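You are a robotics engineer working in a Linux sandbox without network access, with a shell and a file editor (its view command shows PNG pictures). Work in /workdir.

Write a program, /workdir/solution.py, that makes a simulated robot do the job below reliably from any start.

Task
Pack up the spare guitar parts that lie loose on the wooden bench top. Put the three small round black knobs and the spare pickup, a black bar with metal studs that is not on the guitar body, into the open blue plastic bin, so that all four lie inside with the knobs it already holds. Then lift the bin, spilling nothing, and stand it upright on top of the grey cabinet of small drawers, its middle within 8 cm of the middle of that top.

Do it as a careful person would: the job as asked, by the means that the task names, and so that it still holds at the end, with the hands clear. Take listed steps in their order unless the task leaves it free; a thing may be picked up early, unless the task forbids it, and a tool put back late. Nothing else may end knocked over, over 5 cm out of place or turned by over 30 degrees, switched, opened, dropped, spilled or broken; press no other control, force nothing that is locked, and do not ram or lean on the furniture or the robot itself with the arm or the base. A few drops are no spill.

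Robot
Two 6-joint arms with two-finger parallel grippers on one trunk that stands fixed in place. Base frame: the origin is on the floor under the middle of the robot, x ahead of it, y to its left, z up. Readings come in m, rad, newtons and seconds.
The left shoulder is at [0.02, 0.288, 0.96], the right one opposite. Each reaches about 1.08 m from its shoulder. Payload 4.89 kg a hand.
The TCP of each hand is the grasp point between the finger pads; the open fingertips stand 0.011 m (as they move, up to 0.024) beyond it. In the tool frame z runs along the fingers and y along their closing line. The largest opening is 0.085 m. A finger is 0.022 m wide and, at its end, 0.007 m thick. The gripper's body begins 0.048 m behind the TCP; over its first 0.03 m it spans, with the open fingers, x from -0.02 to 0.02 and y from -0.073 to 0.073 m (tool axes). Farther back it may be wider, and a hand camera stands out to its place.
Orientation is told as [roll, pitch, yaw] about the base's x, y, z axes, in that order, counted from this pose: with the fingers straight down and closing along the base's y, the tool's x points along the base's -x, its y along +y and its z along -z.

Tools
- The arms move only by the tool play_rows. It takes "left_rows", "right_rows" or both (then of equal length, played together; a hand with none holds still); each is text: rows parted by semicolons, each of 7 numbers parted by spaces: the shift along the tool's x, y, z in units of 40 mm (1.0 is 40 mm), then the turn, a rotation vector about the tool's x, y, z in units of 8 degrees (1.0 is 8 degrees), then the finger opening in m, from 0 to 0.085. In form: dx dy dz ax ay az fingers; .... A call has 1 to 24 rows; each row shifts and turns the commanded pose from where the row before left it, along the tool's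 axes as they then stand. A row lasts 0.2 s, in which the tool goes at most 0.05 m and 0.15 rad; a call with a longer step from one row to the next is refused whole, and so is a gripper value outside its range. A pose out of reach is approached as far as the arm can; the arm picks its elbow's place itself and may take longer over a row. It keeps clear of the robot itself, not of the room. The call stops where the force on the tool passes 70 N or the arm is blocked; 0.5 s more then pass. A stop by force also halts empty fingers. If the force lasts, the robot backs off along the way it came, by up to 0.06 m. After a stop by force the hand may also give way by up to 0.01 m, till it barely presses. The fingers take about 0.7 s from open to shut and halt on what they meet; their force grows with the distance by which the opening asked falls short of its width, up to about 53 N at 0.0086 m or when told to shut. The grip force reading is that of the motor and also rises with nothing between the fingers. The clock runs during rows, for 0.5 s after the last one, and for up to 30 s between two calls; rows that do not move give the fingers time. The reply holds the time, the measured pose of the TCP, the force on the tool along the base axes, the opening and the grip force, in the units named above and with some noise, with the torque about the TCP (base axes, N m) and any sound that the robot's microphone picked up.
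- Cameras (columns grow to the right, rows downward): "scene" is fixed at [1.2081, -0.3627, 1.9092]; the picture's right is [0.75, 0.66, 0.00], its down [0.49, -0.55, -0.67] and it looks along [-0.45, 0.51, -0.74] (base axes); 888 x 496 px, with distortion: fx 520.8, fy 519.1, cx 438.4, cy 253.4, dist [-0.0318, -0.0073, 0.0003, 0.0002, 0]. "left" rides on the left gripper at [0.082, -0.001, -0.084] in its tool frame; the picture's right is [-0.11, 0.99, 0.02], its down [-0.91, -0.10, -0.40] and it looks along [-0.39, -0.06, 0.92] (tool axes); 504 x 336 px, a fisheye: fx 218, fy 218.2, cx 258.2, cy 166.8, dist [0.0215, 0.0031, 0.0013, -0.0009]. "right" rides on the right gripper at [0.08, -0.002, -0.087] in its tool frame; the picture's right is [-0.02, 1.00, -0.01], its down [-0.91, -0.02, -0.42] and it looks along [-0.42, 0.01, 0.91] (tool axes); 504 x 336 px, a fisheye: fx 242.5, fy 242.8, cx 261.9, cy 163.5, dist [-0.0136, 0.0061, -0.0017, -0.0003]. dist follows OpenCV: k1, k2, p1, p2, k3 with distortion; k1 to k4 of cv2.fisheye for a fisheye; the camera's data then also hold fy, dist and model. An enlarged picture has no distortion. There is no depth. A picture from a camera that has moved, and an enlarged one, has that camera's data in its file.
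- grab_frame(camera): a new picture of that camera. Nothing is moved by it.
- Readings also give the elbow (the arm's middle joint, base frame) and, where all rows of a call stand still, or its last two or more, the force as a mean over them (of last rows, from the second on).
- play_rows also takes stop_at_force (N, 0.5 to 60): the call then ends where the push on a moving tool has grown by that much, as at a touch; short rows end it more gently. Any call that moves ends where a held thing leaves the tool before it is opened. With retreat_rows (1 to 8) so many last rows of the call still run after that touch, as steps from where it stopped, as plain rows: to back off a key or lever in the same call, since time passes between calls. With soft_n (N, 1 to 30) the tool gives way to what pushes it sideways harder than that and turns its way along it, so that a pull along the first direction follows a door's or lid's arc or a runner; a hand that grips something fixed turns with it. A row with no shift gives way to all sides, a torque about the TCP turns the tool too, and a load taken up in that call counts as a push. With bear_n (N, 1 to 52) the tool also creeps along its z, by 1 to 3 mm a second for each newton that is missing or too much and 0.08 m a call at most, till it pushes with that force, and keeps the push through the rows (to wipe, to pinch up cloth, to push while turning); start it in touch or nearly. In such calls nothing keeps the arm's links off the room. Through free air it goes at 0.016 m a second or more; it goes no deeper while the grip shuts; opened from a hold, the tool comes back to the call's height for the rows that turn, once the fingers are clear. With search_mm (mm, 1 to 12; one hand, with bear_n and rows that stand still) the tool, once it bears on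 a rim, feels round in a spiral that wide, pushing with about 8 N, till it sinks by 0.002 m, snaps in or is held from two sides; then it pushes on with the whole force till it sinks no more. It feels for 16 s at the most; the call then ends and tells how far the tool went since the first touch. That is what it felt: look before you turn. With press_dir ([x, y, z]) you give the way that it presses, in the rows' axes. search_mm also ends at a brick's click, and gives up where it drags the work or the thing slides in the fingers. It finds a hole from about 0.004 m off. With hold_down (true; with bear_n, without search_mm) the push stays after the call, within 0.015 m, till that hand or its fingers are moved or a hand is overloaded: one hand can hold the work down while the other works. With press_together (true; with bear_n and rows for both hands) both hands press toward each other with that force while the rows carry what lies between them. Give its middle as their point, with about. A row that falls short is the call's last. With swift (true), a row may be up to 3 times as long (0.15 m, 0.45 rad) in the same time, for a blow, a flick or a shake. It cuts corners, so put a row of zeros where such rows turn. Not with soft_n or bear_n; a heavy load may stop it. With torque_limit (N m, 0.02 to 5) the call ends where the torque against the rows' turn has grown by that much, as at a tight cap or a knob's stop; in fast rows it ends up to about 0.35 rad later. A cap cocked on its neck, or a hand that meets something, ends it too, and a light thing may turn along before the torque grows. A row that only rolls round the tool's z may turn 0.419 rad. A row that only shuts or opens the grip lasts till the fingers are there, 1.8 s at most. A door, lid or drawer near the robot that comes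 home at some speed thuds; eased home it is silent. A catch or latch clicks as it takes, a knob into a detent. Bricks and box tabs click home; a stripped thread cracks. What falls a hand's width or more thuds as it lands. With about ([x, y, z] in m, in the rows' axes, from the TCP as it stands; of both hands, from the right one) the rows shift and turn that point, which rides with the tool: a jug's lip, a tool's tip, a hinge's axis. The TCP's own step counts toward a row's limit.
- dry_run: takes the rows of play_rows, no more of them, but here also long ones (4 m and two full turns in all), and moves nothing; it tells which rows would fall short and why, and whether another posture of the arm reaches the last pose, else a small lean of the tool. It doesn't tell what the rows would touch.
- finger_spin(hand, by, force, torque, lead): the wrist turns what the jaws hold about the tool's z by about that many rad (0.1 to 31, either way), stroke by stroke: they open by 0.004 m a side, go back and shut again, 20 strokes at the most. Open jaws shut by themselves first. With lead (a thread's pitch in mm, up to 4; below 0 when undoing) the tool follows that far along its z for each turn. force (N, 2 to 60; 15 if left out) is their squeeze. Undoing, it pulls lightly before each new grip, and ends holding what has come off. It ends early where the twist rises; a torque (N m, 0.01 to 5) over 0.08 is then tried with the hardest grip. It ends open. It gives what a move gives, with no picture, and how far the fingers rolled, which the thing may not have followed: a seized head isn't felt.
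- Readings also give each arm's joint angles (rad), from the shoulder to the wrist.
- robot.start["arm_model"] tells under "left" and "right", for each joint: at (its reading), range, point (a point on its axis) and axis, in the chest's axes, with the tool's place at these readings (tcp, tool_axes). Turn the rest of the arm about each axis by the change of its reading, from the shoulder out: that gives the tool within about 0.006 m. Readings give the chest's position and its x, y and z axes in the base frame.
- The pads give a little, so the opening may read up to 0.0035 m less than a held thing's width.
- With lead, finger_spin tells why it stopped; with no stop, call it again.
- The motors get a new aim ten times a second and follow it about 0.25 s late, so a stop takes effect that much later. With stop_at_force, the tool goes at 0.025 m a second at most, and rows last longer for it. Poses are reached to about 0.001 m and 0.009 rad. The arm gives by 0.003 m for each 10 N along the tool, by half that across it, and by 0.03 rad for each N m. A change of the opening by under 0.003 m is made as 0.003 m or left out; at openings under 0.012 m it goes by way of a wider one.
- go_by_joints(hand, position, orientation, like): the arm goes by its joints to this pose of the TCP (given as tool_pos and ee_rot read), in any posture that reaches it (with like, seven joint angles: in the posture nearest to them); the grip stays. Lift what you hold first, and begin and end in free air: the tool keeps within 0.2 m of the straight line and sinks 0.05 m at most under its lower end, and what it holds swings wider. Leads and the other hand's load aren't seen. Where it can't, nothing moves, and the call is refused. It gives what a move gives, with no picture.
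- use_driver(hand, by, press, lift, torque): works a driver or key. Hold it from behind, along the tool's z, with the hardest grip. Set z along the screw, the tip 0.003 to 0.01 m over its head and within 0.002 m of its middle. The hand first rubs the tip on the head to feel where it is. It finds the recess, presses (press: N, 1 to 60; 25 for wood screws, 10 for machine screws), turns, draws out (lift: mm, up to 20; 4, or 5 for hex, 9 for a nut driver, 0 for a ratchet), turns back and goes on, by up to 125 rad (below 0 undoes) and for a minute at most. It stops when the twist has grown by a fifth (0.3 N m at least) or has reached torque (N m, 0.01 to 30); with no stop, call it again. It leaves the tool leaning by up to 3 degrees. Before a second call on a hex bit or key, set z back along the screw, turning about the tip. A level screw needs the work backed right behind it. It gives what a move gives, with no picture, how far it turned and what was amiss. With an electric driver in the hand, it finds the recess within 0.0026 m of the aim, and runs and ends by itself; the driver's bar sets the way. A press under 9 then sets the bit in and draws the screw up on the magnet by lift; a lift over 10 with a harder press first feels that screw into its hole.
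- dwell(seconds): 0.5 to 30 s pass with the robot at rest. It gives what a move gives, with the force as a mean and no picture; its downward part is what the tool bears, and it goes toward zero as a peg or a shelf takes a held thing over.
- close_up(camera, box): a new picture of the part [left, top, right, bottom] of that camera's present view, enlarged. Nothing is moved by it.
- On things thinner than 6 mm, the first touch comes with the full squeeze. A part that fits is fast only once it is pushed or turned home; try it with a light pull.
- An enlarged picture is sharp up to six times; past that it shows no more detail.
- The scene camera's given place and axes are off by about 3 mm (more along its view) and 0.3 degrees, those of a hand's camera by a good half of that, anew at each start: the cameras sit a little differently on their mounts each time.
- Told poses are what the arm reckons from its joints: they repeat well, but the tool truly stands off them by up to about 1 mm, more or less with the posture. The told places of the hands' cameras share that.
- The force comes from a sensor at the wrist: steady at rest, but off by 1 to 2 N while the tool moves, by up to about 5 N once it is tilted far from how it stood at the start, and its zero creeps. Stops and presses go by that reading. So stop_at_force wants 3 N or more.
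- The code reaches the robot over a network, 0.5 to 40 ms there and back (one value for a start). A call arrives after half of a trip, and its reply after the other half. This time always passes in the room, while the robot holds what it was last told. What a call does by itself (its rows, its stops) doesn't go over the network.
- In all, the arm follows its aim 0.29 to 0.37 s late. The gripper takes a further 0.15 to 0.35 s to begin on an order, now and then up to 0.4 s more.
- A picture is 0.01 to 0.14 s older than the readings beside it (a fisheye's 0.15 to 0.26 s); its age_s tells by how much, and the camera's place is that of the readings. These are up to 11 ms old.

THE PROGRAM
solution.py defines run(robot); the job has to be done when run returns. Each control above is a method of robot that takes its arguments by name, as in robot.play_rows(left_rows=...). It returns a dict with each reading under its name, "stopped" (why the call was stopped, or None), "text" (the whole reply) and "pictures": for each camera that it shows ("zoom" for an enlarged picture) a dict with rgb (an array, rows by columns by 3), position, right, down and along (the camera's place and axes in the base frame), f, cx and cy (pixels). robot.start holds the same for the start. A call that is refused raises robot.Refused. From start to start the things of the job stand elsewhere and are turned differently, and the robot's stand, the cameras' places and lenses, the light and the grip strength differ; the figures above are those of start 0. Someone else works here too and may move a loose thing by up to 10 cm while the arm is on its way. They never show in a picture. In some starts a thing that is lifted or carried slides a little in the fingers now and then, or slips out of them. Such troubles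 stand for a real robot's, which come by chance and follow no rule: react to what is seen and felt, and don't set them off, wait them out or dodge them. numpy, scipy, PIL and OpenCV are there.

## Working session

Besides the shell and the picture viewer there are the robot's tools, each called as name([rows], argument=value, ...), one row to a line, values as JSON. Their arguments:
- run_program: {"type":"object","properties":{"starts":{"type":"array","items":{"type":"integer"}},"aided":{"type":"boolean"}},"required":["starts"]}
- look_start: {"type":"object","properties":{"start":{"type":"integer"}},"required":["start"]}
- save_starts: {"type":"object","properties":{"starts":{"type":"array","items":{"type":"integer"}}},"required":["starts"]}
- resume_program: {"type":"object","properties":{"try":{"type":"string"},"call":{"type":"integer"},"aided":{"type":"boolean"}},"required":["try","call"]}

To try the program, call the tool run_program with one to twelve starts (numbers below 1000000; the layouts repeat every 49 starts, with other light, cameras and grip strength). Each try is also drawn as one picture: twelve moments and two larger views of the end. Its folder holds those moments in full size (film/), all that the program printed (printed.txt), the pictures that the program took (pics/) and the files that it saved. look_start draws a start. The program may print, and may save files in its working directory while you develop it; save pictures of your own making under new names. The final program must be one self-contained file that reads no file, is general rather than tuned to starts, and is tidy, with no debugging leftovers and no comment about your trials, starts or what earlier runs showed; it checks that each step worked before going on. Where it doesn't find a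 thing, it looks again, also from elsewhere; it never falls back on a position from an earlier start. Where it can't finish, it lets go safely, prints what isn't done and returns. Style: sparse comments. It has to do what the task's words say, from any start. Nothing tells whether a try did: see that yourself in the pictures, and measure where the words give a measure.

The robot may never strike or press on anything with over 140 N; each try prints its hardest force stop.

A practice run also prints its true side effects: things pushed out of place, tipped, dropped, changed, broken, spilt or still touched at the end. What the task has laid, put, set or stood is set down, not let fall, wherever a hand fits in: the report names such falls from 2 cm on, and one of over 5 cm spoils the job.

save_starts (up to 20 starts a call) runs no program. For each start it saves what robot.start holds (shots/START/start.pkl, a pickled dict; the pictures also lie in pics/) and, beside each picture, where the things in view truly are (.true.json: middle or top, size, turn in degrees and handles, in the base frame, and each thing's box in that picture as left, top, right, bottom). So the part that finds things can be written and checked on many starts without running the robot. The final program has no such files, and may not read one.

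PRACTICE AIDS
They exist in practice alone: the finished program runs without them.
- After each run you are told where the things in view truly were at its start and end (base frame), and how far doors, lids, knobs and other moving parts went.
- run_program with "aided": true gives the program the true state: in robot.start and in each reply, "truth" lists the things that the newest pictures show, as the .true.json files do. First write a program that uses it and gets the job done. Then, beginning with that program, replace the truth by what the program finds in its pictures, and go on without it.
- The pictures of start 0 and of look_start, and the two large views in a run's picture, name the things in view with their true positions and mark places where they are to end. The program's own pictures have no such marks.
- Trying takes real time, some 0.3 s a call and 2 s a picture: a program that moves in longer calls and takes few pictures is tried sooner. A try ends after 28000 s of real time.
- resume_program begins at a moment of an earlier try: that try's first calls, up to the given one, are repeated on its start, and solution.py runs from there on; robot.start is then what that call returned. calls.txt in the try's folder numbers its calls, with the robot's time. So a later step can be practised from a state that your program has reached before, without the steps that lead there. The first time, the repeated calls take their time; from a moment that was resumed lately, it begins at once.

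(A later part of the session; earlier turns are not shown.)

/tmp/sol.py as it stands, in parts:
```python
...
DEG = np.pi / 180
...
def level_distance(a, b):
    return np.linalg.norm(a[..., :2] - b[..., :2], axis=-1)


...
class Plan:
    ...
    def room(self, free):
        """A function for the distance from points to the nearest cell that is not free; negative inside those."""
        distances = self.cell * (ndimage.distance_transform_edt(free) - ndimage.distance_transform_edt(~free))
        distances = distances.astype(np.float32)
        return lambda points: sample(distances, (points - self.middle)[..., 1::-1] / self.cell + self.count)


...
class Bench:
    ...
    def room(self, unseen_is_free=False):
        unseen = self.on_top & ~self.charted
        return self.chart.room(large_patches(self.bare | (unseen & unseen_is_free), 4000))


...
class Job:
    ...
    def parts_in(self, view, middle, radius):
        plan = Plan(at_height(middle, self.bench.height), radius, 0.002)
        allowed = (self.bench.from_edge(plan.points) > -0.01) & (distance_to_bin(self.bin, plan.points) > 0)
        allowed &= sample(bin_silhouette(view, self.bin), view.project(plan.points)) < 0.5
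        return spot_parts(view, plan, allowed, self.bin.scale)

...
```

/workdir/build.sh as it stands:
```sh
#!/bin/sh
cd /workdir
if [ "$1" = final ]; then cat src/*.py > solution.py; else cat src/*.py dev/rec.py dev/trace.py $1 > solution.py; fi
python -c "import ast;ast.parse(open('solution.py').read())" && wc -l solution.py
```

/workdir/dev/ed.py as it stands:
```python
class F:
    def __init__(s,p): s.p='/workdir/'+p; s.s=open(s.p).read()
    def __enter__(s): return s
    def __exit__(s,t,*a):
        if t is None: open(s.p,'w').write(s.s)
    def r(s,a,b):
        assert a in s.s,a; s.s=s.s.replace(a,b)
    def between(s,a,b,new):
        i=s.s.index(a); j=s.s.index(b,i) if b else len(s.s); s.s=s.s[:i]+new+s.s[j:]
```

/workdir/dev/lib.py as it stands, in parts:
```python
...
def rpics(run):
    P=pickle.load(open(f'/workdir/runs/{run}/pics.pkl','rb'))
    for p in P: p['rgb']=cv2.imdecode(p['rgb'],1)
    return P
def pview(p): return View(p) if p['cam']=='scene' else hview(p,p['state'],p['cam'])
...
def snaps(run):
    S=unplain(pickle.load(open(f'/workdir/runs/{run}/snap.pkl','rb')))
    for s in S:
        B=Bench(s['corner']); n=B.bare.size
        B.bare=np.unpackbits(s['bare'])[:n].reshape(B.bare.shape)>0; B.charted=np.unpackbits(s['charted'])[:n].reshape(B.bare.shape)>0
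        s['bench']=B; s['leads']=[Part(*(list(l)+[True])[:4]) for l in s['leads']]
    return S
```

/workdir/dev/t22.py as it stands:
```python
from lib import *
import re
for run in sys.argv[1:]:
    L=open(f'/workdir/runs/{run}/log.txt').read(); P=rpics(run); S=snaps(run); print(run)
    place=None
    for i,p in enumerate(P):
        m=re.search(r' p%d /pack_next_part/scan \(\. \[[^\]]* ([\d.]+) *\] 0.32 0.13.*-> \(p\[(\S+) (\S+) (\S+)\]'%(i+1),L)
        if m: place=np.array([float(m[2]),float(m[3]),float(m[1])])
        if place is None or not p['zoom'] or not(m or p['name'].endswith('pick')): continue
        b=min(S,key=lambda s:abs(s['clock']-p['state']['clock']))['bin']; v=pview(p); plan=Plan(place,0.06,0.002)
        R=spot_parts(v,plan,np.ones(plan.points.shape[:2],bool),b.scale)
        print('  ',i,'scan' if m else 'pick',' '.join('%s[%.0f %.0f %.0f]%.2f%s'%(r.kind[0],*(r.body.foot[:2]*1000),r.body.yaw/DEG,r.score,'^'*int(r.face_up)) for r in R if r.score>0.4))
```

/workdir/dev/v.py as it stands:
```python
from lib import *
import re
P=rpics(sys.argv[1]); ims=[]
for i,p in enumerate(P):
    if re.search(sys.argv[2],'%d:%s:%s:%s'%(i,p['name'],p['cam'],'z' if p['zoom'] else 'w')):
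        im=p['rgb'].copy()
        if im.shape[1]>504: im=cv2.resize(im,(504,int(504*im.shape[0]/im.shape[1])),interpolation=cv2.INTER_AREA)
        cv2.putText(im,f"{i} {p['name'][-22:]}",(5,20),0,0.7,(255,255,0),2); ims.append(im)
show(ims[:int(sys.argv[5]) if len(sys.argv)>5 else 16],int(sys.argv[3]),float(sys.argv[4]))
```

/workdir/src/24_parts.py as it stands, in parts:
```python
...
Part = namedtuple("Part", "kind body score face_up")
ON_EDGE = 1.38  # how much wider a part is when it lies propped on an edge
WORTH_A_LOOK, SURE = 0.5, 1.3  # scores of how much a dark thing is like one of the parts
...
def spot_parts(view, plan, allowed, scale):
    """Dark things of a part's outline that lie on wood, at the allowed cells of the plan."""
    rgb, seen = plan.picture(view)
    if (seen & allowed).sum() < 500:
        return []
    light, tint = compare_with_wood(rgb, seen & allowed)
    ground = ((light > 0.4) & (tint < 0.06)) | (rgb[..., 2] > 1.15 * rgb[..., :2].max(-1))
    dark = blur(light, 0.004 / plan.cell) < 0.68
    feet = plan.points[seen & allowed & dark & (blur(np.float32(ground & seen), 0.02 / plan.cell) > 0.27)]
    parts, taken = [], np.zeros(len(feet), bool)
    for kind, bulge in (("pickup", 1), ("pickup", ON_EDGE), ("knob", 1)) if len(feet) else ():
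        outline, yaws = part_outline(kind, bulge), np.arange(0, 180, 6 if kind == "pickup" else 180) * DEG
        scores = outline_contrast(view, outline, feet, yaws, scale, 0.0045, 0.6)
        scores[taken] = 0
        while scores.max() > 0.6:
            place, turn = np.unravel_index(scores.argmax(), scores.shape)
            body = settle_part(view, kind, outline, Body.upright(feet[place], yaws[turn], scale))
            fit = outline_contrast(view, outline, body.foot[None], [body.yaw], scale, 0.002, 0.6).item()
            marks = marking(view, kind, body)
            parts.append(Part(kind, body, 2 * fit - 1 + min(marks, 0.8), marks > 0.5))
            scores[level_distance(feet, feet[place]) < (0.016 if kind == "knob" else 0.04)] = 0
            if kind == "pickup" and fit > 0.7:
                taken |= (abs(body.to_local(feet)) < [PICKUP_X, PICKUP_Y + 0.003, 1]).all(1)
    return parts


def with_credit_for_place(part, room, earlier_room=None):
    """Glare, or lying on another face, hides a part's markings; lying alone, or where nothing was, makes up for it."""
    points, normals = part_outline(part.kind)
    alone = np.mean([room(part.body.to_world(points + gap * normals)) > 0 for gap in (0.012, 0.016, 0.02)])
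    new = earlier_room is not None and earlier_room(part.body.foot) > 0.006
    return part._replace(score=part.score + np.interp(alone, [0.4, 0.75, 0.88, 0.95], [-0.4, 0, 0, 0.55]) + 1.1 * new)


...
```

```bash
cd /workdir && cat > /tmp/e.py <<'E'
import sys; sys.path.insert(0,'dev')
from ed import F
with F('src/24_parts.py') as f:
    f.r('''        scores[taken] = 0
''','''        scores[taken & (kind == "knob")] = 0
''')
E
python /tmp/e.py; cd dev; python t22.py 031_start63 031_start53 | cut -c1-110; cat > t23.py <<'E'
# all pickup candidates in recorded scans: list those far from the true/last known pickup with a high score
from lib import *
import re
from multiprocessing import Pool
def one(run):
    L=open(f'/workdir/runs/{run}/log.txt').read(); P=rpics(run); S=snaps(run); out=[]
    good=[np.array([float(a),float(b),0]) for a,b in re.findall(r'transfer_for  -> \(\S+ \w+ p\[(\S+) (\S+)',L)]
    for m in re.finditer(r' p(\d+) \S*/scan \(\. \[([^\]]*)\] [\d.]+ ([\d.]+)',L):
        p=P[int(m[1])-1]; s=min([s for s in S if s['clock']>=p['state']['clock']] or S[-1:],key=lambda s:s['clock']); v=pview(p)
        j=types.SimpleNamespace(bench=s['bench'],bin=s['bin']); room=s['bench'].room(unseen_is_free=True)
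        for r in Job.parts_in(j,v,np.array(m[2].split(),float),float(m[3])*1.1):
            if r.kind=='pickup' and min(level_distance(r.body.foot,g) for g in good)>0.03 and min(level_distance(r.body.foot,np.array([.06,y,0])) for y in(.42,-.42))<.92:
                c=with_credit_for_place(r,room)
                if c.score>0.4: out.append('%s %s [%.0f %.0f %.0f] %.2f %.2f'%(run,int(m[1])-1,*(r.body.foot[:2]*1000),r.body.yaw/DEG,r.score,c.score))
    return out
with Pool(2) as Q:
    for o in Q.map(one,[r.split('/')[-1] for r in sorted(glob.glob('/workdir/runs/031_*'))]):
        for l in o: print(l)
E
timeout 560 python t23.py
```

```text
031_start63
   49 scan p[402 130 96]1.68^ p[403 130 91]0.74
   51 pick p[401 134 96]1.70^ p[401 134 101]1.13^
   79 scan p[510 105 151]0.86
   81 pick p[512 104 153]0.81
   89 scan p[509 100 152]0.54 p[511 102 152]0.64
   91 pick p[513 101 153]0.72
   95 scan p[508 99 151]0.50 p[510 102 151]0.62
   97 pick p[503 105 152]0.81 k[541 84 0]0.77^
   101 scan p[508 101 151]0.88
   103 scan p[498 91 152]1.03 p[500 94 152]0.59
   105 scan p[496 64 153]1.03 p[498 67 154]0.59
   107 pick p[505 60 153]0.71 p[503 64 153]0.46
   111 scan p[501 59 153]0.48 p[503 62 152]0.64
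   113 pick p[503 62 151]0.76
   117 scan p[499 58 149]0.44 p[502 61 150]0.62
   119 pick p[493 65 150]0.63 k[531 43 0]0.90^
   123 scan p[494 59 150]0.50 p[495 61 153]0.76
   125 pick p[495 64 148]0.81
   129 scan p[493 55 148]0.57 p[494 57 152]0.79
   131 pick p[500 54 148]0.42 p[501 57 152]0.78
031_start53
   47 scan p[515 97 74]1.72^ p[516 97 68]0.95
   49 pick p[517 103 74]1.74^ p[521 102 74]1.18^
   75 scan p[612 46 49]0.56 p[614 45 49]0.78
   77 pick p[616 54 48]0.73 k[586 23 0]0.88
   81 scan p[608 49 48]0.42 p[611 47 49]0.82
   83 pick p[614 52 47]0.89
   87 scan p[606 50 52]0.46 p[609 48 52]0.80
   89 pick p[613 56 50]0.80 k[585 23 0]0.86
   93 scan p[606 50 52]0.48 p[608 48 52]0.82
   99 scan p[609 48 52]0.55 p[611 47 49]0.86
   101 pick p[609 48 49]0.89 k[636 80 0]0.83^
   105 scan p[608 52 54]0.49 p[611 51 51]0.88
   107 pick p[611 56 53]0.79
   129 scan p[597 57 53]1.03 p[594 60 53]0.43
   131 pick p[599 61 53]1.03 p[601 58 53]0.42
   135 scan p[595 63 53]1.02 p[598 61 53]0.42
   137 pick p[593 66 53]1.03 p[596 64 53]0.42
031_start52 13 [737 593 43] 0.50 0.40
031_start53 117 [835 29 143] 0.43 0.50
031_start53 117 [796 57 145] 0.48 0.99
031_start54 13 [673 589 49] 0.60 0.48
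031_start60 15 [832 320 148] -0.07 0.43
031_start60 87 [828 218 23] -0.06 0.49
031_start60 87 [788 213 -2] -0.09 0.46
031_start62 13 [652 653 52] 0.57 0.41
031_start63 59 [559 -128 126] 0.25 0.80
031_start64 13 [680 632 48] 0.46 0.46
031_start65 15 [756 481 40] 0.63 0.45
```

```bash
cd /workdir && sed -i 's/^ON_EDGE = 1.38/ON_EDGE = 1.3/' src/24_parts.py && cd dev && python t22.py 031_start63 031_start53 | awk '{printf "%s:%s | ", $1, $NF}'; echo; python resume.py 031_start63 403 'dict(pickup=1)'; cat >> /tmp/res.py <<'E'
_i2=Job.__init__
def _r2(j,robot):
    _i2(j,robot); j.lost['pickup']=1; j.room_before_loss=lambda p:0.1*(level_distance(p,np.array([.506,.1,0]))<0.08)
Job.__init__=_r2
E
cd ..; ./build.sh /tmp/res.py
```

```text
031_start63:031_start63 | 49:96]1.59^ | 51:101]1.18^ | 79:151]1.01 | 81:152]1.02 | 89:152]1.01 | 91:152]0.84 | 95:151]1.02 | 97:0]0.77^ | 101:153]1.00 | 103:153]0.58 | 105:153]0.58 | 107:153]0.46 | 111:152]1.03 | 113:152]1.01 | 117:151]1.04 | 119:0]0.90^ | 123:151]1.04 | 125:150]1.05 | 129:150]1.05 | 131:150]1.04 | 031_start53:031_start53 | 47:74]1.28^ | 49:74]1.27^ | 75:47]1.03 | 77:0]0.87 | 81:47]1.03 | 83:47]0.97 | 87:50]1.03 | 89:0]0.89 | 93:50]1.03 | 99:50]1.01 | 101:0]0.83^ | 105:52]1.02 | 107:53]0.71 | 129:53]0.46 | 131:53]0.41 | 135:53]0.43 | 137:53]0.41 | 
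439.5 ['238 439.5 s play_rows\n']
1776 solution.py
```

```bash
cd /workdir && sed -i 's/marks = marking(view, kind, body)$/marks = marking(view, kind, body) if bulge == 1 else 0/' src/24_parts.py && ./build.sh /tmp/res.py && cd dev && timeout 560 python t23.py
```

```text
1776 solution.py
031_start52 13 [737 593 43] 0.50 0.40
031_start53 117 [835 29 143] 0.43 0.50
031_start53 117 [796 57 145] 0.48 0.99
031_start54 13 [673 589 49] 0.60 0.48
031_start60 15 [832 320 148] -0.07 0.43
031_start60 87 [828 218 23] -0.06 0.49
031_start62 13 [652 653 52] 0.57 0.41
031_start63 59 [559 -128 126] 0.25 0.80
031_start64 13 [680 632 48] 0.46 0.46
031_start65 15 [756 481 40] 0.63 0.45
```

resume_program(try="031_start63", call=238)

```text
start 63: the program ran to its end; ended at 670 s after 134 calls; force stops 0; side effects: none; picture: runs/037_start63/film.png
truly, at the start (base frame, m): control knob middle [0.21, 0.191, 0.903], turned 60.0 degrees; knob bin middle [0.696, -0.185, 0.96], turned -144.0 degrees; control knob middle [0.461, 0.15, 0.903], turned 147.0 degrees; control knob middle [0.47, -0.008, 0.903], turned 123.0 degrees; spare pickup middle [0.395, 0.13, 0.904], turned -84.0 degrees; parts cabinet top top [0.997, 0.666, 1.209], turned -43.0 degrees
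truly, at the end (base frame, m): control knob middle [1.09, 0.694, 1.221], turned -33.0 degrees; knob bin middle [0.999, 0.669, 1.274], turned -98.0 degrees; control knob middle [1.085, 0.659, 1.221], turned 122.0 degrees; spare pickup middle [1.051, 0.646, 1.222], turned 96.0 degrees; parts cabinet top top [0.997, 0.666, 1.209], turned -43.0 degrees; dome knob middle [0.958, 0.637, 1.223], turned 137.0 degrees; sanding block middle [1.106, 0.582, 1.538], turned -44.0 degrees; barrel knob middle [0.972, 0.672, 1.22], turned 91.0 degrees; skirted knob middle [0.975, 0.712, 1.22], turned 44.0 degrees; potentiometer middle [0.849, 0.742, 1.152], turned -43.0 degrees
truly, parts that move: E tuning key turns from 0 (shut) to 360 (open) degrees: -0 at the start, -0 to -0 on the way, -0 at the end; A tuning key turns from 0 (shut) to 360 (open) degrees: -0 at the start, -0 to -0 on the way, -0 at the end; D tuning key turns from 0 (shut) to 360 (open) degrees: -0 at the start, -0 to -0 on the way, -0 at the end; G tuning key turns from 0 (shut) to 360 (open) degrees: -0 at the start, -0 to -0 on the way, -0 at the end; winder crank turns from 0 (shut) to 360 (open) degrees: 0 at the start, 0 to 0 on the way, 0 at the end; winder bobbin turns from 0 (shut) to 360 (open) degrees: 0 at the start, 0 to 0 on the way, 0 at the end; top left parts cabinet drawer slides from 0 (shut) to 131 (open) mm: 0 at the start, 0 to 0 on the way, 0 at the end; top second parts cabinet drawer slides from 0 (shut) to 131 (open) mm: 0 at the start, 0 to 0 on the way, 0 at the end
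Setback: what the right hand held has slipped out.
Setback: the pickup has not arrived in the bin.
The bin is packed and stands on the cabinet.
```

```bash
cd /workdir && grep -v "bin B\|measure_bin\|let_go\|survey\|shift_bin/transfer\|next_part !!\|shelve" runs/037_start63/log.txt | sed 's#/pack_next_part##' | cut -c1-140 | head -24; cd dev; python v.py 037_start63 '(put_in_bin):(left|right)|(pick|measure_bin):(left|right):z' 4 0.7
```

```text
  444 p4 /scan (. [ 0.558 -0.127  0.895] 0.32 0.13 [-0. -0. -1.]) -> () 
  447 p6 /scan (. [ 0.558 -0.127  0.895] 0.32 0.13 [ 0.232 -0.094 -1.   ]) -> () 
  451 p8 /scan (. [0.508 0.102 0.895] 0.32 0.13 [-0. -0. -1.]) -> (p[0.510 0.101 152]2.62 p[0.509 0.099 153]2.16) 
  451 p8 /transfer_for  -> (1.4136 right p[0.510 0.101 152]2.62 [0.4839 0.1144 0.9247][-28.   0.   0.]) cpu 2.3
  466 p10 /pick/feel_down (right [0.4867 0.1135 0.9247][-28.   0.   0.]) -> 1.8577e-05 
  468 p10 /pick/grip (right 0) -> 0.0261 
   [470] play_rows stopped in row 5 (right hand): the held thing left the tool; the commanded pose is now the measured  {}
  470 p10 /pick !! what the right hand held has slipped out
  477 p12 /count_part !! the pickup has not arrived in the bin
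  555 p38 /scan (. [0.49  0.086 0.895] 0.32 0.13 [-0. -0. -1.]) -> (p[0.487 0.088 3]2.69 p[0.487 0.085 2]2.04) 
  555 p38 /transfer_for  -> (1.128 right p[0.487 0.088 3]2.69 [0.4579 0.087  0.9247][3. 0. 0.]) cpu 2.5
  576 p40 /pick/feel_down (right [0.4643 0.0874 0.9247][3. 0. 0.]) -> 0.00011858 
  577 p40 /pick/grip (right 0) -> 0.0188 
  580 p40 /pick  -> None 
  591 p42 /put_in_bin/feel_down (right [ 0.7032 -0.2553  0.9468][ 51. -12. -12.]) -> -0.00027082 
  592 p42 /put_in_bin/grip (right 0.027433) -> 0.0284 
  595 p42 /put_in_bin (. pickup .) -> None 
  595 p42  (.) -> None cpu 20.2
  599 p44 /count_part (.) -> None 
        bin !! not seen
   [652] play_rows stopped in row 9 (left hand): the force on the tool changed by as much as was asked; the commanded p {}
        bin !! not seen
```

View /workdir/view/t.png

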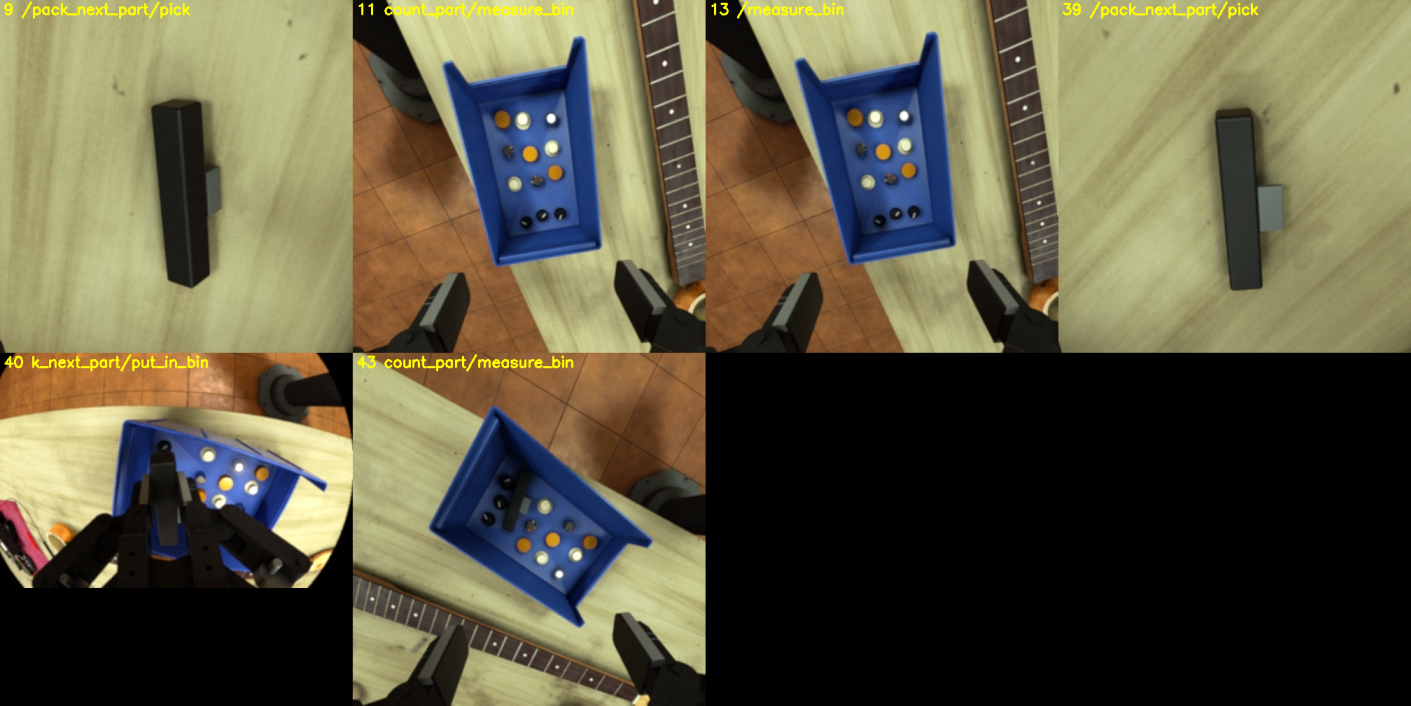

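```bash
cd /workdir && grep " 43[45]\.. s\| 60[23]\.. s" runs/031_start63/calls.txt | tr '\n' ';'; grep " 43[34]\.. s" runs/031_start53/calls.txt | tr '\n' ';'; cat > solution.py <<'E'
import numpy as np
def run(robot):
    out=[]
    for i in range(14):
        rows=';'.join(['0 0 -0.3 0 0 0 0']*2) if i<8 else ';'.join(['0 %d 0 0 0 %f 0'%((-1)**i,0.8*(-1)**i)]*2)
        r=robot.play_rows(right_rows=rows)
        out.append('%.1f %.4f %s%s'%(r['right_tool_pos'][2]*100,r['right_width'],r['right_torque'][:2],' STOP'*bool(r['stopped'])))
        if r['stopped']: break
    print(' | '.join(out))
E
```

```text
236 435.3 s play_rows;323 602.6 s play_rows;231 433.9 s play_rows;
```

resume_program(try="031_start53", call=231)

```text
start 53: the program ran to its end; ended at 442 s after 8 calls; force stops 0; side effects: spare pickup on the floor; picture: runs/038_start53/film.png
truly, at the start (base frame, m): control knob middle [0.393, 0.201, 0.912], turned -117.0 degrees; knob bin middle [0.825, -0.171, 0.97], turned -157.0 degrees; control knob middle [0.395, 0.356, 0.912], turned -92.0 degrees; control knob middle [0.493, 0.257, 0.912], turned -64.0 degrees; spare pickup middle [0.512, 0.101, 0.913], turned -106.0 degrees; parts cabinet top top [0.981, 0.756, 1.22], turned -40.0 degrees
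truly, at the end (base frame, m): control knob middle [0.902, -0.243, 0.916], turned -37.0 degrees; knob bin middle [0.825, -0.171, 0.97], turned -157.0 degrees; control knob middle [0.822, -0.268, 0.916], turned 35.0 degrees; control knob middle [0.859, -0.255, 0.916], turned 178.0 degrees; spare pickup middle [0.449, -0.063, 0.925], turned -124.0 degrees; parts cabinet top top [0.981, 0.756, 1.22], turned -40.0 degrees; bass neck middle [0.789, 0.145, 0.925], turned -40.0 degrees; barrel knob middle [0.757, -0.107, 0.915], turned -63.0 degrees; skirted knob middle [0.79, -0.099, 0.915], turned -110.0 degrees; dome knob middle [0.835, -0.087, 0.918], turned -157.0 degrees; cap middle [0.349, 0.73, 1.152], turned -92.0 degrees; barrel knob middle [0.814, -0.147, 0.915], turned 31.0 degrees; E tuning key middle [0.615, 0.373, 0.916], turned to -0.0 degrees (shut 0.0, open 360.0); skirted knob middle [0.849, -0.128, 0.915], turned -16.0 degrees; A tuning key middle [0.579, 0.403, 0.916], turned to -0.0 degrees (shut 0.0, open 360.0); dome knob middle [0.835, -0.189, 0.918], turned 172.0 degrees
truly, parts that move: E tuning key turns from 0 (shut) to 360 (open) degrees: -0 at the start, -0 to -0 on the way, -0 at the end; A tuning key turns from 0 (shut) to 360 (open) degrees: -0 at the start, -0 to -0 on the way, -0 at the end; D tuning key turns from 0 (shut) to 360 (open) degrees: -0 at the start, -0 to -0 on the way, -0 at the end; G tuning key turns from 0 (shut) to 360 (open) degrees: -0 at the start, -0 to -0 on the way, -0 at the end; winder crank turns from 0 (shut) to 360 (open) degrees: 0 at the start, 0 to 0 on the way, 0 at the end; winder bobbin turns from 0 (shut) to 360 (open) degrees: 0 at the start, 0 to 0 on the way, 0 at the end; top left parts cabinet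 drawer slides from 0 (shut) to 132 (open) mm: 0 at the start, 0 to 0 on the way, 0 at the end; top second parts cabinet drawer slides from 0 (shut) to 132 (open) mm: 0 at the start, 0 to 0 on the way, 0 at the end
95.7 0.0270 [0.05, -0.05] | 98.1 0.0270 [-0.05, 0.0] | 100.5 0.0270 [0.01, 0.02] | 102.9 0.0270 [-0.06, -0.03] | 105.3 0.0270 [0.07, -0.05] | 107.6 0.0270 [-0.02, -0.09] | 110.1 0.0270 [-0.02, -0.05] | 112.5 0.0000 [-0.01, -0.02] STOP
```

resume_program(try="031_start63", call=236)

```text
start 63: the program ran to its end; ended at 450 s after 14 calls; force stops 0; side effects: spare pickup is still touched; picture: runs/039_start63/film.png
truly, at the start (base frame, m): control knob middle [0.21, 0.191, 0.903], turned 60.0 degrees; knob bin middle [0.696, -0.185, 0.96], turned -144.0 degrees; control knob middle [0.461, 0.15, 0.903], turned 147.0 degrees; control knob middle [0.47, -0.008, 0.903], turned 123.0 degrees; spare pickup middle [0.395, 0.13, 0.904], turned -84.0 degrees; parts cabinet top top [0.997, 0.666, 1.209], turned -43.0 degrees
truly, at the end (base frame, m): control knob middle [0.777, -0.235, 0.907], turned -80.0 degrees; knob bin middle [0.696, -0.185, 0.96], turned -144.0 degrees; control knob middle [0.726, -0.279, 0.907], turned 177.0 degrees; control knob middle [0.748, -0.253, 0.907], turned 76.0 degrees; spare pickup middle [0.522, 0.102, 1.096], turned -28.0 degrees; parts cabinet top top [0.997, 0.666, 1.209], turned -43.0 degrees; E tuning key middle [0.608, 0.311, 0.907], turned to -0.0 degrees (shut 0.0, open 360.0); bass neck middle [0.767, 0.072, 0.916], turned -43.0 degrees; A tuning key middle [0.574, 0.343, 0.907], turned to -0.0 degrees (shut 0.0, open 360.0); cap middle [0.371, 0.688, 1.138], turned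 -78.0 degrees; barrel knob middle [0.68, -0.165, 0.906], turned 44.0 degrees; D tuning key middle [0.54, 0.375, 0.907], turned to -0.0 degrees (shut 0.0, open 360.0); barrel knob middle [0.733, -0.172, 0.906], turned 138.0 degrees; dome knob middle [0.71, -0.201, 0.909], turned -175.0 degrees; screw dish middle [0.787, 0.306, 0.917], turned -81.0 degrees; G tuning key middle [0.506, 0.407, 0.907], turned to -0.0 degrees (shut 0.0, open 360.0)
truly, parts that move: E tuning key turns from 0 (shut) to 360 (open) degrees: -0 at the start, -0 to -0 on the way, -0 at the end; A tuning key turns from 0 (shut) to 360 (open) degrees: -0 at the start, -0 to -0 on the way, -0 at the end; D tuning key turns from 0 (shut) to 360 (open) degrees: -0 at the start, -0 to -0 on the way, -0 at the end; G tuning key turns from 0 (shut) to 360 (open) degrees: -0 at the start, -0 to -0 on the way, -0 at the end; winder crank turns from 0 (shut) to 360 (open) degrees: 0 at the start, 0 to 0 on the way, 0 at the end; winder bobbin turns from 0 (shut) to 360 (open) degrees: 0 at the start, 0 to 0 on the way, 0 at the end; top left parts cabinet drawer slides from 0 (shut) to 131 (open) mm: 0 at the start, 0 to 0 on the way, 0 at the end; top second parts cabinet drawer slides from 0 (shut) to 131 (open) mm: 0 at the start, 0 to 0 on the way, 0 at the end
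94.9 0.0264 [0.09, 0.01] | 97.3 0.0264 [0.07, 0.04] | 99.6 0.0264 [0.05, 0.13] | 102.0 0.0264 [0.0, 0.06] | 104.3 0.0264 [0.01, -0.03] | 106.7 0.0264 [0.06, -0.04] | 109.0 0.0264 [-0.02, 0.05] | 111.3 0.0264 [-0.04, 0.09] | 111.2 0.0264 [-0.02, -0.01] | 111.5 0.0264 [0.04, 0.07] | 111.4 0.0264 [0.14, 0.07] | 111.7 0.0264 [0.14, 0.17] | 111.7 0.0264 [0.03, 0.14] | 111.9 0.0264 [0.04, 0.0]
```

```bash
cd /workdir && ./build.sh
```

```text
1755 solution.py
```

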